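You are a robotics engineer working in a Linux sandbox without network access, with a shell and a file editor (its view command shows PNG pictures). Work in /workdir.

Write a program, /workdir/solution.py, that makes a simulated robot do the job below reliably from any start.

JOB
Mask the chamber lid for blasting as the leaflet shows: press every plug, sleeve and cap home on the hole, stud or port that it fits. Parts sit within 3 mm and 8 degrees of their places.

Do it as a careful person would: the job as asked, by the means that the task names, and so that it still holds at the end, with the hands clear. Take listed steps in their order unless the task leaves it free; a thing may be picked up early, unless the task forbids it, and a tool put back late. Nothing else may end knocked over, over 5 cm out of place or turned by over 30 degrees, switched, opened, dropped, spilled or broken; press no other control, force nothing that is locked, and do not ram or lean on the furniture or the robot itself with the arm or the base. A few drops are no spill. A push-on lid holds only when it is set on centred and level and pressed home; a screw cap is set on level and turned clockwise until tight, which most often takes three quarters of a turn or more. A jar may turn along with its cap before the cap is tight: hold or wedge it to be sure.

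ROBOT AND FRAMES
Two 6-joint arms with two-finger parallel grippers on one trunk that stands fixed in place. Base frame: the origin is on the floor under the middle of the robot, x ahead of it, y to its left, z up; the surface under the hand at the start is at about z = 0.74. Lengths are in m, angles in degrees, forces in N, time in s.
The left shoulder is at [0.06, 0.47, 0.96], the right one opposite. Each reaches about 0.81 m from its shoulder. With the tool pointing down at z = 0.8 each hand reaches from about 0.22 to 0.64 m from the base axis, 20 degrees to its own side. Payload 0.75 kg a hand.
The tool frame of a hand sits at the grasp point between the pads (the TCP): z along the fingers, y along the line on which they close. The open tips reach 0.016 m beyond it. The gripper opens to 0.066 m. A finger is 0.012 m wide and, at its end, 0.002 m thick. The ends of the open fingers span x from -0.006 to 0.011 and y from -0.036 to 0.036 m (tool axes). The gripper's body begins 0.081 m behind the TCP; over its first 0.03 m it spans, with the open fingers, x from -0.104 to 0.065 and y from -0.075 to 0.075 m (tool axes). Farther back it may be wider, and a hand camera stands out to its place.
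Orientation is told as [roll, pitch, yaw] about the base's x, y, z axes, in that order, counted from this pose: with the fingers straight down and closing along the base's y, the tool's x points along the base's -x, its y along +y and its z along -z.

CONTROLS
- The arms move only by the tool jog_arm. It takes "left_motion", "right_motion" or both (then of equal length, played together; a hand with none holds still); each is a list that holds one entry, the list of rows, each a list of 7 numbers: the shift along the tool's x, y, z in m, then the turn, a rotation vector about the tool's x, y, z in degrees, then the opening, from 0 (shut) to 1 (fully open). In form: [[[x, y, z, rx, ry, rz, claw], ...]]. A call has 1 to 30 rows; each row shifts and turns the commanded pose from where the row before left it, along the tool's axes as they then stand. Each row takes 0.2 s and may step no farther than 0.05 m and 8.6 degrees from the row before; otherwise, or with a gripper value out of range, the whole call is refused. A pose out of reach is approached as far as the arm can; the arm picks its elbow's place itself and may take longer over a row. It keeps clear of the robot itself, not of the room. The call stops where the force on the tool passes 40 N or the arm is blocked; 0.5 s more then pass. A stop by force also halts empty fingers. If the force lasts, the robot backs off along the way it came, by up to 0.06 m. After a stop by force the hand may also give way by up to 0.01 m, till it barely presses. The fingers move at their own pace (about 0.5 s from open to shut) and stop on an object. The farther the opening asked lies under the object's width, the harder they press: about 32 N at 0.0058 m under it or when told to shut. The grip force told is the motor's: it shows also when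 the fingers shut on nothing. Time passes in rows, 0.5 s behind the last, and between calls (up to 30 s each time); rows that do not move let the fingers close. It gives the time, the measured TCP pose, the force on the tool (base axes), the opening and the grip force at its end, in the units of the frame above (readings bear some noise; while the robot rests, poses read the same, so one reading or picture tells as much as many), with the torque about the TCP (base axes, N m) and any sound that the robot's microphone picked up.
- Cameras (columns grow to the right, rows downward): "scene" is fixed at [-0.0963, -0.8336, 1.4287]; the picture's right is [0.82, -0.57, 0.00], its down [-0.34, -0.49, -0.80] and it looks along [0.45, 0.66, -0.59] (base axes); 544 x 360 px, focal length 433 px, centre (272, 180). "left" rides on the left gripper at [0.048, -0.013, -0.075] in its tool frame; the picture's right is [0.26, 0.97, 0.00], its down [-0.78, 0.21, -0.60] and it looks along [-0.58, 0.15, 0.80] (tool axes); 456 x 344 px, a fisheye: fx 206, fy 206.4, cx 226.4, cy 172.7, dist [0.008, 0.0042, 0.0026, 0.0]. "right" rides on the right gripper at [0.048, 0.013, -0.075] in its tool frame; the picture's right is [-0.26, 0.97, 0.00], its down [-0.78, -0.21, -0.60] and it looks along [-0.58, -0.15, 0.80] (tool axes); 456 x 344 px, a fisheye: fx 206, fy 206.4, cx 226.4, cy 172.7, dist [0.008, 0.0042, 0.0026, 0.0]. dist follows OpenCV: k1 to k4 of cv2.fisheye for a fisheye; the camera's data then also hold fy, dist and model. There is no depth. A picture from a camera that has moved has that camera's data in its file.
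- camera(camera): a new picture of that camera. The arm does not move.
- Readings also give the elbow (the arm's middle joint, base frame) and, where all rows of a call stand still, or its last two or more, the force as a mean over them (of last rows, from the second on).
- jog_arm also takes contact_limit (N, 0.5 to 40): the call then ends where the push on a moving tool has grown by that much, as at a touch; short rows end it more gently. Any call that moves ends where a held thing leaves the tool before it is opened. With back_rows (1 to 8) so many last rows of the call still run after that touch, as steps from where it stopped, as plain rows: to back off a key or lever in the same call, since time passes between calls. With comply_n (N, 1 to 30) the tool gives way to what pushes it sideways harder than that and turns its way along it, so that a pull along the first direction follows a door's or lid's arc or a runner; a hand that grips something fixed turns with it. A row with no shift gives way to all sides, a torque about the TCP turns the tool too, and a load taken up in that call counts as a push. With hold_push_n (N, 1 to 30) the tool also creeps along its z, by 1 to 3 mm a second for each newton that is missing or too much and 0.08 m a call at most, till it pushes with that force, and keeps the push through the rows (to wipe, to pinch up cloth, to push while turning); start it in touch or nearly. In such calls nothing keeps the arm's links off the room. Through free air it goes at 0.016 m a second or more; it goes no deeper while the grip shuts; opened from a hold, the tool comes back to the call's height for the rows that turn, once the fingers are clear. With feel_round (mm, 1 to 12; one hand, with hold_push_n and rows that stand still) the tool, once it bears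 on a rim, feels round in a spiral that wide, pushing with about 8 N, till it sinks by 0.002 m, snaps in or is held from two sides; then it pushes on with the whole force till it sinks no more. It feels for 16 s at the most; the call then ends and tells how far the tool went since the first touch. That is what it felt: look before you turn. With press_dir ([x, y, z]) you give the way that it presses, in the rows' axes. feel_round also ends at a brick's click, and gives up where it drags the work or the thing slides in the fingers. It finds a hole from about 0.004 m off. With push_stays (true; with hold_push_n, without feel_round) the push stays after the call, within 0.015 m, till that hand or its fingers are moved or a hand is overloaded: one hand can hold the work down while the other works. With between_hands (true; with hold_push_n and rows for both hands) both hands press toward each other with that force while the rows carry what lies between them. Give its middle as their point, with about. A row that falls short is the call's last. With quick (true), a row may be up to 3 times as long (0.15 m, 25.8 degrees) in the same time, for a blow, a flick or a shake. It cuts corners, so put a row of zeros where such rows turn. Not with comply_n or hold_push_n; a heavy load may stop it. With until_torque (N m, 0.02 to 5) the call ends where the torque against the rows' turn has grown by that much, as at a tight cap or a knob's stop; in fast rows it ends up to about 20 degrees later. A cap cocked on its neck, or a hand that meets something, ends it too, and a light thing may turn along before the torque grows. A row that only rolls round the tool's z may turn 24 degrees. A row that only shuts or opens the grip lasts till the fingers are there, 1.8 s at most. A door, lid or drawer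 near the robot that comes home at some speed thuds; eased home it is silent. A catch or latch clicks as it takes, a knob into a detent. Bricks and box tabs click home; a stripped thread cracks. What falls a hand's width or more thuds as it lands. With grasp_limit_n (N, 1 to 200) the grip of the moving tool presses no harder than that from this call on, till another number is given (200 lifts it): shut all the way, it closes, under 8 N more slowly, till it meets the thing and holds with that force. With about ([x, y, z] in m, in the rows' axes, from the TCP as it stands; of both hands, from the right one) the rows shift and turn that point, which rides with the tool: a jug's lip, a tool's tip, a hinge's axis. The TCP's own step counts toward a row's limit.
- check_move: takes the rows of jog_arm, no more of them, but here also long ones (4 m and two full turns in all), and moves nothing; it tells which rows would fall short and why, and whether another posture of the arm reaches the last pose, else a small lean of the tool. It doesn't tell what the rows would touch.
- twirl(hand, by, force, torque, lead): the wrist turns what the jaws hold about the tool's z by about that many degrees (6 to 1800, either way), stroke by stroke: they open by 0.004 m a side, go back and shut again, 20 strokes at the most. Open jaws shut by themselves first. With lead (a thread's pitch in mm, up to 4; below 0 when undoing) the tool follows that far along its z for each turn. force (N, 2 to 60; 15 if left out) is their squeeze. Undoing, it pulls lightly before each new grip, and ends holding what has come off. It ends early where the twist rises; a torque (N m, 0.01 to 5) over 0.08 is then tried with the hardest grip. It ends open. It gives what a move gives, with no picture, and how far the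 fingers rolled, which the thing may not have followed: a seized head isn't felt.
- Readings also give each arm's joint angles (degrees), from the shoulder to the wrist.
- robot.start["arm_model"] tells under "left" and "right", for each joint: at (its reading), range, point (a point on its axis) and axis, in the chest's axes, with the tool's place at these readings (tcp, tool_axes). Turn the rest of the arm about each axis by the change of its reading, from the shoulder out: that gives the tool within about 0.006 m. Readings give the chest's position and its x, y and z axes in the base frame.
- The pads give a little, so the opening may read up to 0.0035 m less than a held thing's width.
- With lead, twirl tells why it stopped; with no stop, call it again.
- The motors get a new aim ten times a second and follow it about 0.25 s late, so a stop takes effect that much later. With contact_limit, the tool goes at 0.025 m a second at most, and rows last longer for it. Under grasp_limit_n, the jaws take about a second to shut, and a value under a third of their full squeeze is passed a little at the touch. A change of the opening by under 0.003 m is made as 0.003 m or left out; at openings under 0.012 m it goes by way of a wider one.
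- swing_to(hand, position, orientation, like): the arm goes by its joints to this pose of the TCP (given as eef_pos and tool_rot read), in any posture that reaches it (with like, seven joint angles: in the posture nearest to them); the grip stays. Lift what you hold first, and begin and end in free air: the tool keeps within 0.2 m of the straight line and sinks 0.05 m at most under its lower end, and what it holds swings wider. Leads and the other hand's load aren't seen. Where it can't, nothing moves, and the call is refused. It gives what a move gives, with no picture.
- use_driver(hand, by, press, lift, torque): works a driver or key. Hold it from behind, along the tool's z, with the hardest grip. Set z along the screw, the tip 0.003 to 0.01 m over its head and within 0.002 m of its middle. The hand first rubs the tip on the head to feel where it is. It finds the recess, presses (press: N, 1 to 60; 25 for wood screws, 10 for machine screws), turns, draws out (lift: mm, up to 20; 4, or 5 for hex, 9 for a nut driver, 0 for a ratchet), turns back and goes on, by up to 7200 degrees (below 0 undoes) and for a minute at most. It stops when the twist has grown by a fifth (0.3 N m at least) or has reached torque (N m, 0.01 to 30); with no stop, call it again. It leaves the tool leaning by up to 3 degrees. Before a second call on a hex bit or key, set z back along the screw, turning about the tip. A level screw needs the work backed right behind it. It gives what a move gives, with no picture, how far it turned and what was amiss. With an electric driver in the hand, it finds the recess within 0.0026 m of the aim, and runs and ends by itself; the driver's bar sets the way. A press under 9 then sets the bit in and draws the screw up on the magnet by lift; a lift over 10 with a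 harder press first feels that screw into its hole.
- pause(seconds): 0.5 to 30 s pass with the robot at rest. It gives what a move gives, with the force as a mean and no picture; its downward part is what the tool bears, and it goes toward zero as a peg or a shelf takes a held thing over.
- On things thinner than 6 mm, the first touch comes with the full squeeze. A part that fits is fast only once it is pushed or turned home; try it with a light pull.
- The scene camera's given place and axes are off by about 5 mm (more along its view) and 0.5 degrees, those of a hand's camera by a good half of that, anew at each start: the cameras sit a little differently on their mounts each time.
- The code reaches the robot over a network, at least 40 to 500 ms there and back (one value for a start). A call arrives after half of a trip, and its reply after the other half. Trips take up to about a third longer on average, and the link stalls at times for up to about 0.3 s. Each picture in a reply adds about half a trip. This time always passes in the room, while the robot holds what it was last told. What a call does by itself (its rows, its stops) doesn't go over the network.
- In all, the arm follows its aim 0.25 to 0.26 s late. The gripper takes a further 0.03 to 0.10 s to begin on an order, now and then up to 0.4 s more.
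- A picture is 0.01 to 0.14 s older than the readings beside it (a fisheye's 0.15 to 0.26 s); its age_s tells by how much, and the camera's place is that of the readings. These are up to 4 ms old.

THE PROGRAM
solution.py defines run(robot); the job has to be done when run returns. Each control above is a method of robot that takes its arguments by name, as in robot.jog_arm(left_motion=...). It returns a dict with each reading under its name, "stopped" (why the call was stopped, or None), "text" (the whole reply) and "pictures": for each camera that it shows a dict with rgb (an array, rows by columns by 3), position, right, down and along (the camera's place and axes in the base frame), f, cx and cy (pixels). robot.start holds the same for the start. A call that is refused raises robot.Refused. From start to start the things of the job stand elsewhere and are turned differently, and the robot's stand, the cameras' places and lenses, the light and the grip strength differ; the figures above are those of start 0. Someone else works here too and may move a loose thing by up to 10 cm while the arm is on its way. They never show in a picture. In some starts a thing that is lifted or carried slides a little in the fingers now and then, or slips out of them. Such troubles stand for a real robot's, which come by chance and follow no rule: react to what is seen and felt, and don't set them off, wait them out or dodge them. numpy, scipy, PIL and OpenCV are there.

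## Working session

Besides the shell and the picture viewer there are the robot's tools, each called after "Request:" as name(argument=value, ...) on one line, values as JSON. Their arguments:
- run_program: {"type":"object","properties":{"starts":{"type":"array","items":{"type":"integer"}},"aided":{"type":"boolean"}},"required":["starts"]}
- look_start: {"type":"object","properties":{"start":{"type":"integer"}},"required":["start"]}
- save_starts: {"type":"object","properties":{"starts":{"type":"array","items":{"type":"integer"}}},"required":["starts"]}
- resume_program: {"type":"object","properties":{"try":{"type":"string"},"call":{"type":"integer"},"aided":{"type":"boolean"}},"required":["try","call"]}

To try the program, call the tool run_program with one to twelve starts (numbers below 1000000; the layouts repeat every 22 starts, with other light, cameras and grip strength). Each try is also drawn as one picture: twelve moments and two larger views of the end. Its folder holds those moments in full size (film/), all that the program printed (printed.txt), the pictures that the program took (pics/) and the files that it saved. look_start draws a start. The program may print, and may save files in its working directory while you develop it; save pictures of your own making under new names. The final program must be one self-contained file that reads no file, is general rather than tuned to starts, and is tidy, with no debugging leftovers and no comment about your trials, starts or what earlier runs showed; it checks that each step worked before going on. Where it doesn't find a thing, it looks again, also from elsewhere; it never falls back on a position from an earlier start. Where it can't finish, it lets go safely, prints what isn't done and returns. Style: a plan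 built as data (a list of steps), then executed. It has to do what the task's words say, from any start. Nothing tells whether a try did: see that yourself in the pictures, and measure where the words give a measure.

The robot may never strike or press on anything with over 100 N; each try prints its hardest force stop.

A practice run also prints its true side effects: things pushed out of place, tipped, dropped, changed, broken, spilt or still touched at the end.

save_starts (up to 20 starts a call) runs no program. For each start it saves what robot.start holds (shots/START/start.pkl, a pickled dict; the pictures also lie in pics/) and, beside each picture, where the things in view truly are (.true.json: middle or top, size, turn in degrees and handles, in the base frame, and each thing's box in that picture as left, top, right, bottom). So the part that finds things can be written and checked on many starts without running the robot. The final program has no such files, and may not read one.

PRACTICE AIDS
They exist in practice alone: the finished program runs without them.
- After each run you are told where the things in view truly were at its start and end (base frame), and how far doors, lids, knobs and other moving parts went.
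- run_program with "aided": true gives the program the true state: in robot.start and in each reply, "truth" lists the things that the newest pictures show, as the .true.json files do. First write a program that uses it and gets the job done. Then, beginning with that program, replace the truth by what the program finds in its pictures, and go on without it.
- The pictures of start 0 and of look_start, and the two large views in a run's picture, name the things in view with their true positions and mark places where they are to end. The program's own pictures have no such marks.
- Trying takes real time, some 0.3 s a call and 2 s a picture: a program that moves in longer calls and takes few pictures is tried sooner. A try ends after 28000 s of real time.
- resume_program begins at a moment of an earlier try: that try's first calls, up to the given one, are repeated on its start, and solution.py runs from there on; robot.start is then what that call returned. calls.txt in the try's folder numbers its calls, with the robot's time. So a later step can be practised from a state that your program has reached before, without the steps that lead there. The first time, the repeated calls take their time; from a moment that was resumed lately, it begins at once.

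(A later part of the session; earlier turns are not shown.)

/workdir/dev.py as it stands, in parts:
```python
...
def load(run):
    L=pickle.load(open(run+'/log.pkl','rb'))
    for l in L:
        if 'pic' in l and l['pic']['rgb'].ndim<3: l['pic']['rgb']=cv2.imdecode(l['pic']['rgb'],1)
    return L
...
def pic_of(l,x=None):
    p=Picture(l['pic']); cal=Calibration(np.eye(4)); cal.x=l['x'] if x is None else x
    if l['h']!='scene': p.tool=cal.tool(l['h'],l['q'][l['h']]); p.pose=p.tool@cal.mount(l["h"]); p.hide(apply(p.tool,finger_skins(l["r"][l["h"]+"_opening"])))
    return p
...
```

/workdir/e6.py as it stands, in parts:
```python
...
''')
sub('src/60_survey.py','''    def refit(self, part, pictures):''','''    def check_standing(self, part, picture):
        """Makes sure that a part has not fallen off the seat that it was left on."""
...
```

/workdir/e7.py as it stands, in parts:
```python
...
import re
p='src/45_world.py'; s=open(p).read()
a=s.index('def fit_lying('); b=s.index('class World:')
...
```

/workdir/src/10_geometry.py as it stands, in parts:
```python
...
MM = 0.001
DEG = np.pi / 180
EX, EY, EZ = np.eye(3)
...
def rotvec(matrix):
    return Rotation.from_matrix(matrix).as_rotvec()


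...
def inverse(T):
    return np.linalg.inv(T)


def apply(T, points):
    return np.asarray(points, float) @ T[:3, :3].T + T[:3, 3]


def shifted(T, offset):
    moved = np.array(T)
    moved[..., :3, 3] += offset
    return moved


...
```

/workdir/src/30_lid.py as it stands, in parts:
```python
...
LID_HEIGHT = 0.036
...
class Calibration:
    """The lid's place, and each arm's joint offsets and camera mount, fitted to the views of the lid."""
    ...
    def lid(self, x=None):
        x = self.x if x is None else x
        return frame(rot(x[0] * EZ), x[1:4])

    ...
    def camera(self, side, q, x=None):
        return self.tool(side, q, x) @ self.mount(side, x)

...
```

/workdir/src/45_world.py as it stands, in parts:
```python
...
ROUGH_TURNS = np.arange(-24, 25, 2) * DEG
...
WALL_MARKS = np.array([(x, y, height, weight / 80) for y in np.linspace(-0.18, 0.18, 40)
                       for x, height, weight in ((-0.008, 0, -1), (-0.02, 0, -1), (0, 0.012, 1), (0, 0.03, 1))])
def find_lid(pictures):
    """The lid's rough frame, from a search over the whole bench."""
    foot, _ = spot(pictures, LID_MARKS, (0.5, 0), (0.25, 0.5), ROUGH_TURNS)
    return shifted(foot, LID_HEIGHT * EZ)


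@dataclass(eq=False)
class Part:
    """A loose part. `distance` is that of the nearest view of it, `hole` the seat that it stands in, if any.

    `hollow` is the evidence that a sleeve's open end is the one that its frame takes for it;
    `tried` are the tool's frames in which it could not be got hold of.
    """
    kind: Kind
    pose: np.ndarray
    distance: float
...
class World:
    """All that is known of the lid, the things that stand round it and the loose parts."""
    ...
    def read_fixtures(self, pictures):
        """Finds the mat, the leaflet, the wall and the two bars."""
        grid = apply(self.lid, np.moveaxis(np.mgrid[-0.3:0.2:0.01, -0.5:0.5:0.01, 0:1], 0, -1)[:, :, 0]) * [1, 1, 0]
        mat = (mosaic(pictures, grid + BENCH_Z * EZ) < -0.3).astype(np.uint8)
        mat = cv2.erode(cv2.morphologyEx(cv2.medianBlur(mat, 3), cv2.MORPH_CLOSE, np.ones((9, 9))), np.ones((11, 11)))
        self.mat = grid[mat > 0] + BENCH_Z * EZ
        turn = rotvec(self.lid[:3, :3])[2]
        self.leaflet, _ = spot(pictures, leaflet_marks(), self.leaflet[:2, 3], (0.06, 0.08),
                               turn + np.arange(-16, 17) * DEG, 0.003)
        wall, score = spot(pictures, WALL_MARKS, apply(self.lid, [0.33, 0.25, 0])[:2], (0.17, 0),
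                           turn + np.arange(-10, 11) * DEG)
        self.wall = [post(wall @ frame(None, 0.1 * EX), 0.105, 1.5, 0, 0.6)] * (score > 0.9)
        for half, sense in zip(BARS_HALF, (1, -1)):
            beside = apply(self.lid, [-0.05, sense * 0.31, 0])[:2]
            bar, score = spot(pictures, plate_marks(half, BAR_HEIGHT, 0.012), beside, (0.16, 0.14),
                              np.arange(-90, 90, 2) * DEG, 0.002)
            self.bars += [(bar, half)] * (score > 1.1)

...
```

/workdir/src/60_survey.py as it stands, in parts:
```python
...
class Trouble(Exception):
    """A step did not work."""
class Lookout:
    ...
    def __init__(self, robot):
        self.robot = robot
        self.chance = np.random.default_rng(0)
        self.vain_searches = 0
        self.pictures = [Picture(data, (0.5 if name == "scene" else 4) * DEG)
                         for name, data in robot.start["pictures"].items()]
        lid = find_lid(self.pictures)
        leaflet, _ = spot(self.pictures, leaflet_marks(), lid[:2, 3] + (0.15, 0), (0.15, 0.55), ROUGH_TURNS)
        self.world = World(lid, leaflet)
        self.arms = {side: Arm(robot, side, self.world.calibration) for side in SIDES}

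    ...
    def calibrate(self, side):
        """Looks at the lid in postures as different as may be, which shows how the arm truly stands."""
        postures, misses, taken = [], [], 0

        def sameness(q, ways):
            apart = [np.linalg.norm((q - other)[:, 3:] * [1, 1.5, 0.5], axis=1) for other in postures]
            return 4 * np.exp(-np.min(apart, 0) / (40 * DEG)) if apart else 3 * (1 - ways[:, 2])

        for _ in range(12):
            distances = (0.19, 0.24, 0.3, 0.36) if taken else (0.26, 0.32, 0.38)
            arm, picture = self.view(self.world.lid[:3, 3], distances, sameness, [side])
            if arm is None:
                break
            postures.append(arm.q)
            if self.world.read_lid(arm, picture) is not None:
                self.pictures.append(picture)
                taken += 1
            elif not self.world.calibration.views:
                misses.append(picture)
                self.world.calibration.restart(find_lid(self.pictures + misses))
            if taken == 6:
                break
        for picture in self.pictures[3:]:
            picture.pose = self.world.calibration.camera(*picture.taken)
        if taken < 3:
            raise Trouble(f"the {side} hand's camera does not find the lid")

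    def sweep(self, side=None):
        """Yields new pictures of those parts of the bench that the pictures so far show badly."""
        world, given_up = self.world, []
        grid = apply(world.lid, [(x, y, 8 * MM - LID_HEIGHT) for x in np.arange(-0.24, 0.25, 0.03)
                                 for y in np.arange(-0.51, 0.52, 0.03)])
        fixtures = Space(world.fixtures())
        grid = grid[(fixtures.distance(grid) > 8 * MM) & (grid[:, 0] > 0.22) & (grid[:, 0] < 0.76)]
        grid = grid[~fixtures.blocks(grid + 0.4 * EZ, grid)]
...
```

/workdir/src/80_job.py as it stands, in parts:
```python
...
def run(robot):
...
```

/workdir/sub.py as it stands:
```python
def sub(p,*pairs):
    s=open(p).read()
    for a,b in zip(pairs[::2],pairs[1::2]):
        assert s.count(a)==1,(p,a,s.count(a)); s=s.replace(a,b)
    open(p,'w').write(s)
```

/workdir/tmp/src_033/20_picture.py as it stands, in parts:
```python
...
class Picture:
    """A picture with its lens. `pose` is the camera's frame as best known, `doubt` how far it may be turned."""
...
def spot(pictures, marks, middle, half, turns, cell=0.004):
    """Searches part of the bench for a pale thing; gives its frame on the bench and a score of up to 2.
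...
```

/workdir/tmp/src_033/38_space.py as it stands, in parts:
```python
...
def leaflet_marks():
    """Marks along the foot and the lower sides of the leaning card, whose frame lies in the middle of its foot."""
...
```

View /workdir/shots/303/pics/000_scene.png

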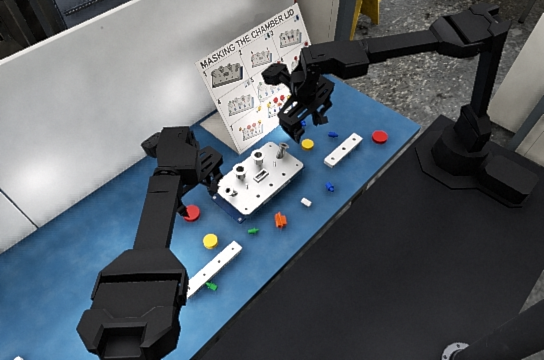

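```bash
cd /workdir && cat > t63.py <<'E'
from dev import *
from multiprocessing import Pool
cv2.setNumThreads(1)
def go(run):
    L=load(run); C=[l for l in L if l['kind']=='cam']; S=[l for l in C if l['tag']=='survey']
    w=pickle.load(open(run+'/worlds.pkl','rb'))[0]; cal=Calibration(np.eye(4)); cal.x=w['x']; lid=cal.lid(); fin=inverse(lid)@w['leaflet']
    out=[run[5:],'final',np.round(fin[:2,3]/MM),round(rotvec(fin[:3,:3])[2]/DEG),''.join(l['h'][0] for l in S),'\n    ']
    for n in list(range(2,len(S),3))+[len(S)]:
        x=C[n]['x']; cal.x=x; lid=cal.lid()
        P=[pic_of(l,x) for l in S[:n]]
        t=time.process_time()
        lf,sc=spot(P,leaflet_marks(),lid[:2,3]+(0.15,0),(0.15,0.55),ROUGH_TURNS)
        r=inverse(lid)@lf
        out.append('%d:(%d,%d,%d) %.2f |'%(n,*((r-fin)[:2,3]/MM),rotvec(r[:3,:3])[2]/DEG,sc))
    out.append('%.1fs'%(time.process_time()-t))
    return ' '.join(map(str,out))
with Pool(8) as p:
    for r in p.imap(go,sorted(glob.glob(sys.argv[1]))): print(r,flush=True)
E
nproc; python t63.py 'runs/03[45]_*'
```

```text
2
034_start287 final [ 112. -295.] 2 lllllllllllllrrrrrrrrrrrl 
     2:(1,4,2) 1.19 | 5:(3,3,2) 1.22 | 8:(3,3,2) 1.20 | 11:(3,3,2) 1.20 | 14:(1,2,2) 1.21 | 17:(2,3,2) 1.24 | 20:(1,2,1) 1.30 | 23:(1,2,1) 1.31 | 25:(1,-5,1) 1.33 | 1.2s
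034_start289 final [ 111. -223.] 0 lllllllllllllrrrrrrrrrrrrl 
     2:(0,7,-1) 1.46 | 5:(2,10,-2) 1.44 | 8:(2,10,-2) 1.38 | 11:(2,10,-2) 1.38 | 14:(3,5,0) 1.40 | 17:(4,5,0) 1.45 | 20:(4,1,0) 1.46 | 23:(0,-2,1) 1.49 | 26:(4,1,0) 1.43 | 1.2s
034_start290 final [ 123. -286.] 0 llllllllllllllrrrrrrrrrrrll 
     2:(4,18,0) 1.16 | 5:(2,21,0) 1.21 | 8:(-1,13,-2) 1.29 | 11:(-1,13,-2) 1.29 | 14:(-1,13,-2) 1.25 | 17:(-4,-12,0) 1.20 | 20:(-4,3,-1) 1.27 | 23:(0,3,-1) 1.38 | 26:(0,0,0) 1.51 | 27:(0,0,0) 1.51 | 1.3s
034_start291 final [ 120. -278.] -2 lllllllllllrrrrrrrrrrrr 
     2:(0,2,-1) 1.34 | 5:(0,2,-1) 1.28 | 8:(-1,2,-1) 1.28 | 11:(-1,2,-1) 1.28 | 14:(-2,5,-2) 1.28 | 17:(-2,1,-1) 1.31 | 20:(-2,-2,-1) 1.36 | 23:(-2,1,-1) 1.36 | 1.1s
034_start292 final [ 122. -298.] 1 llllllllllllllrrrrrrrrrr 
     2:(2,6,0) 1.19 | 5:(0,7,0) 1.29 | 8:(3,7,1) 1.28 | 11:(3,7,1) 1.28 | 14:(3,7,1) 1.26 | 17:(4,9,1) 1.30 | 20:(3,5,1) 1.33 | 23:(3,5,1) 1.32 | 24:(7,1,0) 1.31 | 1.2s
034_start293 final [ 116. -282.] 0 llllllllllllrrrrrrrrrrl 
     2:(1,3,0) 1.24 | 5:(-1,7,0) 1.29 | 8:(2,7,1) 1.30 | 11:(-1,7,0) 1.28 | 14:(0,9,0) 1.32 | 17:(0,1,0) 1.36 | 20:(8,-2,0) 1.56 | 23:(8,-2,0) 1.55 | 1.1s
034_start294 final [  76. -216.] -1 lllllllllllllrrrrrrrrrr 
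     2:(3,1,-2) 1.10 | 5:(-2,11,-1) 1.11 | 8:(-2,11,-2) 1.10 | 11:(-2,11,-2) 1.09 | 14:(3,12,-3) 1.14 | 17:(3,12,-3) 1.18 | 20:(0,4,-1) 1.22 | 23:(-4,-3,0) 1.22 | 1.1s
034_start295 final [  80. -281.] -6 lllllllllllllrrrrrrrrrr 
     2:(1,23,-7) 1.23 | 5:(0,18,-7) 1.21 | 8:(0,18,-7) 1.22 | 11:(-3,17,-7) 1.20 | 14:(0,18,-7) 1.17 | 17:(-4,9,-7) 1.21 | 20:(-4,9,-7) 1.25 | 23:(0,1,-7) 1.39 | 1.1s
034_start296 final [ 123. -286.] 0 llllllllllllrrrrrrrrrrrl 
     2:(0,9,0) 1.26 | 5:(0,12,0) 1.32 | 8:(0,12,0) 1.32 | 11:(0,12,0) 1.33 | 14:(0,18,-1) 1.35 | 17:(0,10,-1) 1.37 | 20:(0,10,-1) 1.32 | 23:(8,-1,0) 1.58 | 24:(8,-1,0) 1.58 | 1.2s
034_start297 final [ 107. -290.] -3 llllllllllllllrrrrrrrrrrrl 
     2:(8,12,-2) 0.96 | 5:(6,13,-2) 0.90 | 8:(5,9,-2) 0.91 | 11:(5,5,-2) 0.87 | 14:(5,5,-2) 0.86 | 17:(4,6,-1) 0.95 | 20:(3,2,-1) 1.03 | 23:(3,2,-1) 1.07 | 26:(0,-1,-3) 1.13 | 1.3s
035_start299 final [ 118. -267.] 0 llllllllllllrrrrrrrrrrrrl 
     2:(-2,13,1) 1.30 | 5:(3,14,0) 1.25 | 8:(2,18,0) 1.23 | 11:(2,10,0) 1.24 | 14:(0,11,0) 1.28 | 17:(2,4,0) 1.30 | 20:(2,0,0) 1.61 | 23:(2,0,0) 1.57 | 25:(2,0,0) 1.61 | 1.2s
035_start300 final [ 120. -265.] 1 lllllllllllllrrrrrrrrrrrrrl 
     2:(1,12,0) 1.36 | 5:(-2,10,0) 1.35 | 8:(-2,10,0) 1.33 | 11:(-2,14,0) 1.32 | 14:(-1,20,0) 1.35 | 17:(2,5,0) 1.41 | 20:(-1,5,0) 1.60 | 23:(3,1,0) 1.71 | 26:(0,1,2) 1.68 | 27:(0,1,2) 1.68 | 1.3s
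035_start301 final [ 105. -289.] -1 llllllllllllrrrrrrrrrrrl 
     2:(-1,5,-1) 1.26 | 5:(4,2,-1) 1.25 | 8:(4,2,-1) 1.22 | 11:(4,2,-1) 1.22 | 14:(0,4,-1) 1.22 | 17:(1,5,-1) 1.25 | 20:(2,1,-1) 1.30 | 23:(2,1,-1) 1.44 | 24:(2,1,-1) 1.44 | 1.2s
035_start302 final [ 108. -295.] -2 lllllllllllrrrrrrrrrrrrlr 
     2:(4,6,-2) 1.14 | 5:(0,6,-2) 1.13 | 8:(3,5,-2) 1.12 | 11:(3,5,-2) 1.12 | 14:(1,5,-2) 1.20 | 17:(2,1,-2) 1.23 | 20:(2,1,-2) 1.21 | 23:(2,1,-2) 1.25 | 25:(2,1,-2) 1.26 | 1.2s
035_start303 final [ 114. -141.] 1 lllllllllllllrrrrrrrrrrrl 
     2:(0,-92,0) 1.48 | 5:(0,-97,-1) 1.64 | 8:(0,-97,-1) 1.62 | 11:(0,-97,-1) 1.62 | 14:(2,-97,-1) 1.60 | 17:(3,-97,-1) 1.66 | 20:(3,-97,-1) 1.71 | 23:(3,-101,0) 1.53 | 25:(3,-105,0) 1.41 | 1.2s
035_start304 final [ 125. -284.] 1 llllllllllllrrrrrrrrrrrrrlrr 
     2:(0,8,2) 1.28 | 5:(1,8,0) 1.35 | 8:(0,8,0) 1.29 | 11:(0,8,0) 1.29 | 14:(2,9,0) 1.29 | 17:(0,9,0) 1.35 | 20:(0,5,0) 1.34 | 23:(3,-2,0) 1.66 | 26:(3,-2,0) 1.65 | 28:(3,-2,0) 1.61 | 1.4s
035_start305 final [ 103. -283.] -1 llllllllllllrrrrrrrrrl 
     2:(-3,11,-1) 1.25 | 5:(-2,7,-1) 1.24 | 8:(-2,8,-1) 1.25 | 11:(-2,8,-1) 1.25 | 14:(0,10,0) 1.29 | 17:(1,2,0) 1.30 | 20:(1,-1,0) 1.40 | 22:(1,-1,0) 1.40 | 1.1s
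035_start306 final [  91. -249.] -8 lllllllllllrrrrrrrrrrrrl 
     2:(1,6,-9) 1.39 | 5:(2,11,-9) 1.43 | 8:(2,11,-9) 1.40 | 11:(2,7,-9) 1.37 | 14:(1,1,-8) 1.36 | 17:(2,1,-8) 1.39 | 20:(2,-2,-8) 1.57 | 23:(2,-2,-8) 1.51 | 24:(2,-2,-8) 1.51 | 1.2s
035_start307 final [ 128. -254.] 0 llllllllllllrrrrrrrrrrrrrll 
     2:(-2,14,-2) 1.44 | 5:(-5,18,-2) 1.44 | 8:(-9,18,0) 1.46 | 11:(-9,18,0) 1.46 | 14:(-5,18,-2) 1.49 | 17:(-6,5,0) 1.46 | 20:(1,5,0) 1.67 | 23:(1,5,0) 1.58 | 26:(1,5,0) 1.58 | 27:(1,5,0) 1.58 | 1.2s
035_start308 final [  95. -272.] -2 llllllllllllllrrrrrrrrrrrr 
     2:(3,11,-2) 1.24 | 5:(1,11,-2) 1.20 | 8:(1,11,-2) 1.13 | 11:(1,11,-2) 1.11 | 14:(1,11,-2) 1.09 | 17:(3,2,0) 1.13 | 20:(3,2,0) 1.20 | 23:(0,-1,0) 1.38 | 26:(0,-1,0) 1.38 | 1.3s
035_start309 final [ 113. -296.] 3 lllllllllllllrrrrrrrrrrrr 
     2:(0,7,1) 1.14 | 5:(-3,6,3) 1.19 | 8:(-3,6,3) 1.16 | 11:(-3,6,3) 1.15 | 14:(-4,7,3) 1.16 | 17:(-3,16,1) 1.20 | 20:(-3,8,1) 1.25 | 23:(0,4,1) 1.26 | 25:(0,4,1) 1.30 | 1.2s
035_start310 final [322. 208.] -3 lllllllllllllrrrrrrrrrrrr 
     2:(-203,-494,-1) 1.22 | 5:(-199,-492,-1) 1.22 | 8:(-199,-491,-1) 1.22 | 11:(-199,-491,-1) 1.22 | 14:(-199,-492,-1) 1.24 | 17:(-201,-484,0) 1.24 | 20:(-201,-485,0) 1.24 | 23:(-193,-501,0) 1.65 | 25:(-193,-501,0) 1.54 | 1.2s
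```

```bash
cd /workdir && cat > t64.py <<'E'
from dev import *
rows=[]
for run in sorted(glob.glob('runs/02[6-9]_*')+glob.glob('runs/03*_*')+glob.glob('runs/04*_*')):
    try: w=pickle.load(open(run+'/worlds.pkl','rb'))[0]
    except Exception: continue
    if w['tag']!='survey': continue
    cal=Calibration(np.eye(4)); cal.x=w['x']; B=inverse(cal.lid()); s=int(run.split('start')[1])
    f=lambda T:'(%d,%d,%d)'%(*((B@T)[:2,3]/MM),round(rotvec((B@T)[:3,:3])[2]/DEG))
    rows.append((s%22,run[5:],f(w['leaflet']),'W',*[f(x[0]) for x in w['wall']],'B',*[f(b[0]) for b in w['bars']],len(w['mat']),len(w['parts'])))
for r in sorted(rows): print(*r)
E
python t64.py; ls runs/035_start310/pics | head -8
```

```text
0 026_start110 (98,-272,-1) W (421,248,-1) B (-104,274,1) (-101,-263,-1) 2088 14
0 028_start220 (98,-274,-2) W (421,248,-1) B (-104,276,1) (-103,-263,-1) 2054 13
0 032_start264 (99,-279,-1) W (429,251,1) B (-104,274,1) (-103,-263,-1) 2123 14
0 033_start286 (99,-271,-2) W (429,251,1) B (-104,272,1) (-103,-265,-1) 2066 14
0 035_start308 (94,-271,-2) W (425,251,1) B (-104,274,1) (-103,-263,-1) 2026 14
1 027_start133 (114,-296,2) W (422,250,0) B (-104,274,0) (-103,-263,0) 2153 14
1 029_start221 (113,-297,2) W (430,249,0) B (-105,273,0) (-106,-264,0) 2170 14
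1 030_start243 (110,-293,2) W (421,248,-1) B (-106,274,0) (-103,-263,0) 2123 14
1 034_start287 (112,-294,2) W (421,251,1) B (-106,272,0) (-105,-263,0) 2175 14
1 035_start309 (113,-296,3) W (426,250,0) B (-104,274,0) (-105,-263,0) 2158 14
2 027_start134 (126,-290,-1) W (422,250,0) B (-104,274,0) (-101,-265,0) 2110 14
2 028_start222 (122,-284,0) W (422,250,0) B (-104,274,0) (-101,-265,0) 2147 14
2 033_start288 (126,-287,-1) W (426,250,0) B (-104,274,0) (-101,-265,0) 2126 14
2 035_start310 (322,208,-3) W (426,250,0) B (-104,274,0) (-101,-265,0) 2098 14
3 026_start113 (111,-222,0) W (425,248,-1) B (-104,274,-1) (-105,-263,-1) 2084 14
3 029_start223 (109,-223,0) W (426,250,0) B (-104,274,-1) (-105,-265,-1) 2141 14
3 030_start245 (109,-214,-2) W (426,250,0) B (-104,274,-1) (-105,-263,-1) 2135 14
3 034_start289 (110,-223,0) W (430,249,0) B (-104,274,-1) (-105,-263,-1) 2178 14
4 027_start136 (123,-288,1) W (425,251,1) B (-103,273,1) (-104,-264,1) 2111 14
4 030_start246 (124,-285,-1) W (422,249,0) B (-107,273,1) (-102,-266,1) 2178 14
4 034_start290 (122,-286,0) W (425,248,-1) B (-105,273,1) (-104,-264,1) 2108 14
5 029_start225 (119,-282,-1) W (429,250,0) B (-103,273,0) (-106,-266,0) 2151 14
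5 030_start247 (118,-284,1) W (429,250,0) B (-104,274,0) (-105,-263,0) 2167 14
5 034_start291 (120,-277,-2) W (426,249,0) B (-103,273,0) (-106,-266,0) 2129 14
6 030_start248 (122,-296,1) W (426,250,0) B (-104,274,0) (-103,-263,0) 2172 14
6 034_start292 (121,-297,1) W (430,250,0) B (-104,274,0) (-103,-263,0) 2143 14
7 029_start227 (116,-278,0) W (422,250,0) B (-106,274,0) (-103,-263,0) 2197 14
7 030_start249 (121,-280,-1) W (422,250,0) B (-106,274,0) (-103,-263,0) 2200 14
7 034_start293 (116,-281,0) W (418,250,0) B (-106,274,0) (-103,-265,0) 2222 14
8 030_start250 (77,-216,0) W (421,251,1) B (-105,273,0) (-104,-264,0) 1931 14
8 034_start294 (76,-215,-1) W (422,249,0) B (-105,273,1) (-104,-266,1) 1941 14
9 030_start251 (77,-274,-8) W (425,251,1) B (-105,273,0) (-104,-264,-2) 1954 14
9 034_start295 (79,-281,-6) W (426,249,0) B (-103,273,0) (-104,-264,0) 1966 14
10 027_start142 (124,-290,0) W (422,249,0) B (-103,273,0) (-104,-264,0) 2146 14
10 028_start230 (127,-285,-1) W (422,249,0) B (-105,273,0) (-104,-264,0) 2150 14
10 034_start296 (122,-285,0) W (426,249,0) B (-103,275,0) (-104,-264,0) 2146 14
11 027_start143 (109,-292,-3) W (426,249,0) B (-105,273,0) (-104,-264,0) 2098 14
11 028_start231 (103,-288,-3) W (426,249,0) B (-103,273,0) (-104,-266,0) 2083 14
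11 034_start297 (106,-289,-3) W (429,253,2) B (-103,275,0) (-104,-266,0) 2185 14
12 029_start232 (119,-283,0) W (426,249,0) B (-105,275,1) (-104,-264,1) 2132 14
12 031_start254 (118,-287,1) W (426,249,0) B (-103,273,0) (-104,-262,0) 2158 14
12 032_start254 (121,-281,-1) W (426,249,0) B (-103,273,0) (-104,-262,-2) 2159 14
12 032_start276 (120,-281,0) W (422,249,0) B (-103,275,0) (-104,-264,0) 2147 14
12 033_start298 (119,-281,0) W (433,251,1) B (-103,273,0) (-104,-262,0) 2178 14
13 031_start255 (119,-267,0) W (425,251,1) B (-103,273,0) (-104,-262,-2) 2093 14
13 033_start277 (116,-264,-1) W (429,250,0) B (-103,273,0) (-106,-264,0) 2090 14
13 035_start299 (117,-267,0) W (426,249,0) B (-105,273,0) (-104,-266,0) 2042 14
14 027_start146 (120,-262,1) W (422,249,0) B (-105,275,0) (-104,-264,0) 2129 14
14 028_start234 (120,-264,2) W (426,249,0) B (-105,273,0) (-104,-264,0) 2134 14
14 033_start278 (119,-261,1) W (418,249,0) B (-105,273,0) (-106,-264,0) 2077 14
14 035_start300 (119,-264,1) W (422,249,0) B (-105,273,0) (-104,-266,0) 2130 14
15 031_start257 (105,-285,-2) W (422,249,0) B (-103,275,0) (-104,-264,0) 2092 14
15 033_start279 (107,-291,-1) W (426,249,0) B (-103,273,0) (-104,-264,0) 2077 14
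15 035_start301 (105,-288,-1) W (422,249,0) B (-105,273,0) (-104,-264,0) 2103 14
16 029_start236 (110,-296,-3) W (430,250,0) B (-102,274,-1) (-105,-265,-1) 2131 14
16 031_start258 (109,-298,-2) W (425,248,-1) B (-104,274,-1) (-105,-265,-1) 2158 14
16 032_start258 (107,-295,-1) W (425,248,-1) B (-104,274,-1) (-105,-265,-1) 2163 14
16 033_start280 (109,-298,-2) W (425,248,-1) B (-104,276,-1) (-105,-263,-1) 2134 14
16 035_start302 (108,-295,-2) W (429,248,-1) B (-102,274,-1) (-105,-265,-1) 2100 14
17 031_start259 (115,-239,0) W (421,248,-1) B (-105,273,1) (-102,-264,1) 2090 14
17 032_start259 (115,-244,0) W (421,248,-1) B (-105,275,1) (-102,-264,-1) 2085 14
17 033_start281 (117,-245,0) W (426,249,0) B (-103,275,1) (-104,-262,1) 2142 14
17 035_start303 (114,-140,1) W (426,249,0) B (-105,275,1) (-102,-262,-1) 2119 14
18 027_start150 (126,-287,2) W (421,248,-1) B (-105,273,1) (-104,-262,1) 2170 14
18 028_start238 (123,-281,1) W (421,248,-1) B (-105,273,1) (-104,-262,1) 2172 14
18 033_start282 (126,-285,1) W (421,251,1) B (-105,273,1) (-104,-262,1) 2171 14
18 035_start304 (125,-284,1) W (422,249,0) B (-105,273,1) (-104,-262,1) 2189 14
19 027_start151 (101,-290,1) W (418,250,0) B (-106,274,0) (-105,-263,0) 2102 14
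19 028_start239 (101,-283,0) W (426,250,0) B (-106,274,0) (-105,-263,0) 2089 14
19 033_start283 (103,-287,0) W (426,250,0) B (-104,274,0) (-105,-263,0) 2084 14
19 035_start305 (103,-283,-1) W (426,250,0) B (-106,274,0) (-105,-263,0) 2100 14
20 028_start240 (94,-257,-7) W (418,249,0) B (-105,273,0) (-104,-264,0) 2079 14
20 033_start284 (93,-256,-8) W (418,250,0) B (-106,274,0) (-105,-263,0) 2053 14
20 035_start306 (91,-249,-8) W (418,250,0) B (-106,274,0) (-105,-263,0) 2040 14
21 031_start263 (126,-251,2) W (418,250,0) B (-106,276,0) (-99,-263,0) 2130 14
21 032_start263 (127,-251,0) W (421,251,1) B (-104,276,0) (-101,-263,0) 2091 14
21 033_start285 (126,-245,-1) W (422,250,0) B (-106,274,2) (-101,-263,0) 2115 14
21 035_start307 (127,-254,0) W (418,250,0) B (-106,274,2) (-101,-263,0) 2125 14
000_left.json
000_left.png
000_right.json
000_right.png
000_scene.json
000_scene.png
006_left.json
006_left.png
```

```bash
cd /workdir && cp -r src tmp/src_035 && python - <<'E'
from sub import sub
sub('src/45_world.py',
'''    return shifted(foot, LID_HEIGHT * EZ)


@dataclass(eq=False)
class Part:''',
'''    return shifted(foot, LID_HEIGHT * EZ)


def find_leaflet(pictures, lid):
    """The frame of the leaflet's foot, from a rough search along the whole bench and then a fine one."""
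    rough, _ = spot(pictures, leaflet_marks(), lid[:2, 3] + (0.15, 0), (0.15, 0.55), ROUGH_TURNS)
    turns = rotvec(rough[:3, :3])[2] + np.arange(-4, 5) * DEG
    return spot(pictures, leaflet_marks(), rough[:2, 3], (0.02, 0.03), turns, 0.003)[0]


@dataclass(eq=False)
class Part:''',
'''        turn = rotvec(self.lid[:3, :3])[2]
        self.leaflet, _ = spot(pictures, leaflet_marks(), self.leaflet[:2, 3], (0.06, 0.08),
                               turn + np.arange(-16, 17) * DEG, 0.003)
        wall, score = spot(pictures, WALL_MARKS, apply(self.lid, [0.33, 0.25, 0])[:2], (0.17, 0),
                           turn + np.arange(-10, 11) * DEG)
''',
'''        self.leaflet = find_leaflet(pictures, self.lid)
        wall, score = spot(pictures, WALL_MARKS, apply(self.lid, [0.33, 0.25, 0])[:2], (0.17, 0),
                           rotvec(self.lid[:3, :3])[2] + np.arange(-10, 11) * DEG)
''')
sub('src/60_survey.py',
'''        leaflet, _ = spot(self.pictures, leaflet_marks(), lid[:2, 3] + (0.15, 0), (0.15, 0.55), ROUGH_TURNS)
        self.world = World(lid, leaflet)
''',
'''        self.world = World(lid, find_leaflet(self.pictures, lid))
''',
'''                self.pictures.append(picture)
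                taken += 1
''',
'''                self.pictures.append(picture)
                self.take_bearings()
                taken += 1
''',
'''        for picture in self.pictures[3:]:
            picture.pose = self.world.calibration.camera(*picture.taken)
        if taken < 3:
            raise Trouble(f"the {side} hand's camera does not find the lid")
''',
'''        if taken < 3:
            raise Trouble(f"the {side} hand's camera does not find the lid")

    def take_bearings(self):
        """Places the hands' pictures by the newest calibration, and finds the leaflet anew in them."""
        pictures = [picture for picture in self.pictures if picture.taken]
        for picture in pictures:
            picture.pose = self.world.calibration.camera(*picture.taken)
        self.world.leaflet = find_leaflet(self.pictures, self.world.lid)
''')
E
cat > t65.py <<'E'
from dev import *
from multiprocessing import Pool
cv2.setNumThreads(1)
def go(run):
    L=load(run); C=[l for l in L if l['kind']=='cam']; S=[l for l in C if l['tag']=='survey']
    st=[]
    for n in('scene','left','right'):
        d=json.load(open(f'{run}/pics/000_{n}.json')); d['rgb']=cv2.imread(f'{run}/pics/000_{n}.png')[...,::-1]; st.append(Picture(d,(0.5 if n=='scene' else 4)*DEG))
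    cal=Calibration(np.eye(4)); cal.x=C[len(S)]['x']; lid=cal.lid(); fin=inverse(lid)@find_leaflet(st+[pic_of(l,cal.x) for l in S],lid)
    out=[run[5:],'final',np.round(fin[:2,3]/MM),round(rotvec(fin[:3,:3])[2]/DEG)]
    for n in (0,1,2,3,6):
        x=C[n]['x']; cal.x=x; lid=cal.lid()
        P=st+[pic_of(l,x) for l in S[:n]]
        t=time.process_time()
        r=inverse(fin)@inverse(lid)@find_leaflet(P,lid)
        out.append('%d:(%d,%d,%d)'%(n,*(r[:2,3]/MM),rotvec(r[:3,:3])[2]/DEG))
    out.append('%.1fs'%(time.process_time()-t))
    return ' '.join(map(str,out))
with Pool(2) as p:
    for r in p.imap(go,sorted(glob.glob(sys.argv[1]))): print(r,flush=True)
E
python t65.py 'runs/03[345]_*'
```

```text
033_start277 final [ 112. -263.] -1 0:(5,-4,-1) 1:(4,12,0) 2:(0,9,2) 3:(0,8,1) 6:(6,14,0) 0.6s
033_start278 final [ 119. -263.] 1 0:(-3,-7,1) 1:(-1,8,0) 2:(0,5,0) 3:(-2,14,0) 6:(0,8,0) 0.6s
033_start279 final [ 107. -289.] -1 0:(-4,-10,1) 1:(-8,-8,0) 2:(-5,-4,0) 3:(-5,2,0) 6:(0,2,0) 0.6s
033_start280 final [ 108. -295.] -3 0:(2,-7,3) 1:(10,-3,2) 2:(6,7,0) 3:(4,6,0) 6:(1,6,0) 0.6s
033_start281 final [ 117. -248.] 1 0:(30,-3,5) 1:(0,11,-2) 2:(1,10,-2) 3:(0,13,-2) 6:(-6,13,0) 0.6s
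033_start282 final [ 123. -281.] 1 0:(5,-10,2) 1:(4,-6,1) 2:(0,-6,1) 3:(0,-6,1) 6:(5,-5,2) 0.6s
033_start283 final [ 101. -288.] 0 0:(7,-8,4) 1:(9,9,2) 2:(2,12,0) 3:(0,15,-1) 6:(0,8,-1) 0.6s
033_start284 final [  97. -256.] -8 0:(-1,-12,2) 1:(-5,37,-4) 2:(-7,12,0) 3:(-6,12,0) 6:(-4,8,0) 0.6s
033_start285 final [ 124. -249.] 0 0:(-2,-67,-2) 1:(-6,4,-2) 2:(1,5,-1) 3:(1,7,-1) 6:(1,7,-1) 0.6s
033_start286 final [  98. -273.] -2 0:(17,-6,5) 1:(4,-9,2) 2:(1,-29,1) 3:(0,8,0) 6:(0,5,0) 0.6s
033_start288 final [ 126. -288.] -1 0:(0,-7,3) 1:(0,-14,3) 2:(-4,6,1) 3:(-6,6,1) 6:(-6,6,1) 0.6s
033_start298 final [ 117. -280.] -1 0:(5,-11,2) 1:(2,-2,1) 2:(2,-1,0) 3:(4,0,0) 6:(0,0,0) 0.6s
034_start287 final [ 114. -294.] 1 0:(0,-14,5) 1:(-3,-3,1) 2:(0,0,1) 3:(0,0,1) 6:(0,0,1) 0.6s
034_start289 final [ 112. -225.] 0 0:(12,16,0) 1:(4,22,-1) 2:(0,17,-1) 3:(2,18,-2) 6:(1,18,-2) 0.6s
034_start290 final [ 122. -286.] 0 0:(1,-5,1) 1:(2,-7,1) 2:(2,13,-2) 3:(1,13,-2) 6:(0,13,-2) 0.6s
034_start291 final [ 118. -280.] -1 0:(4,-9,2) 1:(8,-14,4) 2:(4,4,0) 3:(1,4,0) 6:(1,7,0) 0.6s
034_start292 final [ 120. -293.] 1 0:(0,-19,1) 1:(0,11,-3) 2:(2,5,-2) 3:(-3,4,0) 6:(-2,3,0) 0.6s
034_start293 final [ 116. -281.] 0 0:(2,-13,2) 1:(6,-8,1) 2:(2,9,0) 3:(0,10,0) 6:(2,7,1) 0.6s
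034_start294 final [  75. -216.] 0 0:(-3,0,0) 1:(4,-1,2) 2:(0,12,0) 3:(0,11,-1) 6:(1,12,-1) 0.6s
034_start295 final [  76. -280.] -7 0:(1,-7,1) 1:(-17,7,-5) 2:(0,12,-1) 3:(0,20,-1) 6:(0,10,-1) 0.6s
034_start296 final [ 128. -290.] 0 0:(-6,-9,1) 1:(-3,18,-2) 2:(-3,29,-2) 3:(-8,15,0) 6:(-5,23,-1) 0.6s
034_start297 final [ 110. -292.] -4 0:(4,-4,1) 1:(5,13,2) 2:(1,17,0) 3:(1,18,1) 6:(2,14,2) 0.6s
035_start299 final [ 116. -270.] 1 0:(10,14,0) 1:(1,26,0) 2:(-1,13,0) 3:(-1,15,0) 6:(-1,21,0) 0.6s
035_start300 final [ 122. -267.] 1 0:(-4,-8,0) 1:(-3,-3,0) 2:(0,11,-1) 3:(0,12,-1) 6:(0,12,-1) 0.6s
035_start301 final [ 104. -285.] -2 0:(1,-17,3) 1:(-10,13,0) 2:(1,6,1) 3:(-1,8,0) 6:(1,12,0) 0.6s
035_start302 final [ 111. -296.] -3 0:(0,-12,3) 1:(7,-17,1) 2:(4,8,1) 3:(3,7,1) 6:(3,7,1) 0.6s
035_start303 final [ 118. -240.] 0 0:(0,155,-2) 1:(-6,8,0) 2:(0,3,-1) 3:(0,5,-1) 6:(-3,8,0) 0.6s
035_start304 final [ 123. -287.] 2 0:(-2,-17,0) 1:(-6,0,0) 2:(2,8,0) 3:(-2,18,0) 6:(0,8,0) 0.6s
035_start305 final [ 101. -281.] -1 0:(-1,-14,2) 1:(5,-4,2) 2:(1,3,0) 3:(2,3,0) 6:(0,2,0) 0.6s
035_start306 final [  93. -252.] -8 0:(8,2,-1) 1:(0,0,0) 2:(5,9,-2) 3:(0,8,-1) 6:(1,14,-1) 0.6s
035_start307 final [ 129. -255.] 0 0:(6,-8,2) 1:(0,2,0) 2:(-3,19,-1) 3:(-3,10,-1) 6:(-5,21,-1) 0.6s
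035_start308 final [  97. -273.] -2 0:(6,-6,3) 1:(8,-21,2) 2:(4,-22,0) 3:(4,-22,0) 6:(1,-23,1) 0.6s
035_start309 final [ 114. -295.] 3 0:(16,3,3) 1:(-1,-11,0) 2:(-1,-12,0) 3:(0,-10,0) 6:(-2,14,0) 0.6s
035_start310 final [ 128. -290.] 0 0:(184,555,0) 1:(-5,-2,0) 2:(-6,1,0) 3:(-7,9,0) 6:(-8,11,0) 0.6s
```

```bash
cd /workdir && python - <<'E'
from sub import sub
sub('src/60_survey.py',
'''        pictures = [picture for picture in self.pictures if picture.taken]
        for picture in pictures:
''','''        for picture in self.pictures[3:]:
''')
E
grep -n -B9 -A3 STOPPED runs/035_start307/say.txt | cut -c1-170; cat src/10_geometry.py
```

```text
25-    bear 101 16 0.0 [0.2, -0.6, -1.1] [-1, -1, 14]
26-    bear 102 21 0.0 [-9.9, 3.6, -22.1] [-2, 2, 15]
27-  press 102 NO SNAP top [-2.7, -12.9, -18.7] F [-3, -1, 15]
28-  thumb 105
29-    bear 112 10 0.0 [-0.1, -0.6, -0.7] [-4, 4, 11]
30-  press 112 NO SNAP top [-1.2, 0.7, 5.1] F [5, 3, 11]
31-    bear 113 16 0.0 [-0.2, -0.3, -0.4] [0, 3, 16]
32-    bear 114 21 0.0 [0.4, 0.1, -0.1] [0, 0, 19]
33-    bear 115 25 0.0 [2.0, 2.9, -1.0] [-2, 6, 27]
34:   STOPPED 116 press stopped in row 3 (left hand): the force on the tool passed its limit at 40 N (the readings are from after the stop); the commanded pose is now the
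35-    bear 117 28 0.0 [-2.6, 3.1, -3.1] [-2, 3, 0]
36-  press 117 SNAP top [4.4, -0.9, 0.5] F [4, 1, 0]
37-== rear right corner hole 120 t 306.1
--
147-    bear 329 16 0.0 [0.4, -1.0, 4.3] tilt 1 F [0, 1, 15]
148-    bear 330 14 1.0 [0.2, -1.2, 4.1] tilt 0 F [2, 3, 12]
149-  press 330 NO SNAP [0.2, -1.2, 4.1] tilt 0 F [2, 3, 12]
150-  thumb 334
151-  standing 336 [0.81, 0.78, 0.75]
152-    bear 339 10 0.0 [0.0, 0.1, -0.0] [3, 2, 10]
153-  press 339 NO SNAP top [1.7, 2.6, 4.3] F [3, 2, 10]
154-    bear 340 16 0.0 [-0.0, 0.1, 0.0] [0, 0, 12]
155-    bear 341 21 0.0 [0.1, 0.1, -0.1] [0, 0, 20]
156:   STOPPED 342 press stopped in row 3 (right hand): the force on the tool passed its limit at 40 N (the readings are from after the stop); the commanded pose is now t
157-    bear 343 25 0.0 [-2.0, 0.2, -3.1] [0, 0, 0]
158-  press 343 SNAP top [-0.2, 3.0, 1.1] F [1, 0, 0]
159-== left front hole 346 t 824.6
"""Masks the chamber lid: plugs, sleeves and caps are found, turned upright and pressed home."""
import copy
import functools
import itertools
from dataclasses import dataclass, replace

import cv2
import numpy as np
from scipy.sparse.csgraph import dijkstra
from scipy.spatial.transform import Rotation

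MM = 0.001
DEG = np.pi / 180
EX, EY, EZ = np.eye(3)


# ---------------------------------------------------------------- rigid geometry

def unit(v):
    v = np.asarray(v, float)
    return v / (np.linalg.norm(v, axis=-1, keepdims=True) + 1e-12)


def rot(vector):
    """Rotation matrix of a rotation vector."""
    return cv2.Rodrigues(np.asarray(vector, float))[0]


def rotvec(matrix):
    return Rotation.from_matrix(matrix).as_rotvec()


def frame(rotation=None, position=None):
    T = np.eye(4)
    if rotation is not None:
        T[:3, :3] = rotation
    if position is not None:
        T[:3, 3] = position
    return T


def spun(axis, angles):
    """Frames turned about an axis, one for each angle."""
    cross = np.zeros((4, 4))
    cross[:3, :3] = np.cross(np.eye(3), axis)
    angles = np.asarray(angles, float)[..., None, None]
    return np.eye(4) + np.sin(angles) * cross + (1 - np.cos(angles)) * (cross @ cross)


def inverse(T):
    return np.linalg.inv(T)


def apply(T, points):
    return np.asarray(points, float) @ T[:3, :3].T + T[:3, 3]


def shifted(T, offset):
    moved = np.array(T)
    moved[..., :3, 3] += offset
    return moved


def twist(x):
    """Frame of six numbers: a rotation vector and a shift."""
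    return frame(rot(x[:3]), x[3:6])


def untwist(T):
    return np.r_[rotvec(T[:3, :3]), T[:3, 3]]


def angle_between(a, b):
    return float(np.arccos(np.clip(unit(a) @ unit(b), -1, 1)))


def turn_onto(a, b):
    """The least rotation that takes direction a to direction b."""
    return rot(unit(np.cross(a, b)) * angle_between(a, b))


def circle(radius, count, z=0.0):
    a = np.arange(count) * 2 * np.pi / count
    return np.stack([radius * np.cos(a), radius * np.sin(a), np.full(count, z)], 1)


# ---------------------------------------------------------------- arm kinematics
# Joints: waist, shoulder, elbow, forearm roll, wrist pitch, wrist roll, all in the right arm's sense.

SIDES = ("left", "right")
TOOL_DOWN = frame(np.diag([-1.0, 1.0, -1.0]))
SHOULDER = {"left": np.array([0.06, 0.47, 0.96]), "right": np.array([0.06, -0.47, 0.96])}
JOINT_SENSE = {"left": np.array([-1, 1, 1, -1, 1, -1]), "right": np.ones(6)}
JOINT_AXES = np.array([EZ, EY, EY, EZ, EY, EZ])
UPPER_ARM, FOREARM, HAND_LENGTH = np.array([0.05955, 0.0, 0.3]), 0.3, 0.1998
LINKS = [frame(None, link) for link in (0, UPPER_ARM, 0, FOREARM * EZ, 0, HAND_LENGTH * EZ)]


def chain(side, q):
    """The frame at the end of each link, from the shoulder to the tool."""
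    frames = [frame(None, SHOULDER[side])]
    for k, (axis, link) in enumerate(zip(JOINT_AXES, LINKS)):
        frames.append(frames[-1] @ spun(axis, q[..., k]) @ link)
    return frames


def forward(side, q):
    return chain(side, q)[-1]


def jacobian(side, q, point=(0, 0, 0)):
    """Rows: the shift of a point given in the tool's frame, then the tool's turn, for each joint's turn."""
    frames = np.array(chain(side, q))
    axes = np.einsum("kij,kj->ki", frames[:-1, :3, :3], JOINT_AXES)
    return np.vstack([np.cross(axes, apply(frames[-1], point) - frames[:-1, :3, 3]).T, axes.T])


def joints_for(side, T):
    """Elbow-up joint angles for tool frames; NaN where one is out of reach."""
    x, y, z = np.moveaxis(T[..., :3, 3] - HAND_LENGTH * T[..., :3, 2] - SHOULDER[side], -1, 0)
    upper, crank = np.linalg.norm(UPPER_ARM), np.arctan2(UPPER_ARM[0], UPPER_ARM[2])
    cosine = (x * x + y * y + z * z - upper ** 2 - FOREARM ** 2) / (2 * upper * FOREARM)
    bend = np.arccos(np.where(abs(cosine) < 1, cosine, np.nan))
    waist = np.arctan2(y, x)
    lift = np.arctan2(np.hypot(x, y), z) - np.arctan2(FOREARM * np.sin(bend), upper + FOREARM * cosine)
    M = spun(EY, -lift - bend) @ spun(EZ, -waist) @ T
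    return np.stack([waist, lift - crank, bend + crank, np.arctan2(M[..., 1, 2], M[..., 0, 2]),
                     np.arccos(np.clip(M[..., 2, 2], -1, 1)), np.arctan2(M[..., 2, 1], -M[..., 2, 0])], -1)


def gravity_torque(side, q):
    """Roughly what each joint carries of the arm's own weight (N m)."""
    frames = np.array(chain(side, q))
    axes, points = np.einsum("kij,kj->ki", frames[:-1, :3, :3], JOINT_AXES), frames[:, :3, 3]
    masses = ((0.4 * points[1] + 0.6 * points[2], 0.8, 2), ((points[2] + points[4]) / 2, 0.7, 3),
              (apply(frames[-1], -0.11 * EZ), 0.9, 6))
    torque = np.zeros(6)
    for centre, mass, carriers in masses:
        moments = np.cross(centre - points[:carriers], -9.8 * mass * EZ)
        torque[:carriers] += (axes[:carriers] * moments).sum(1)
    return torque
```

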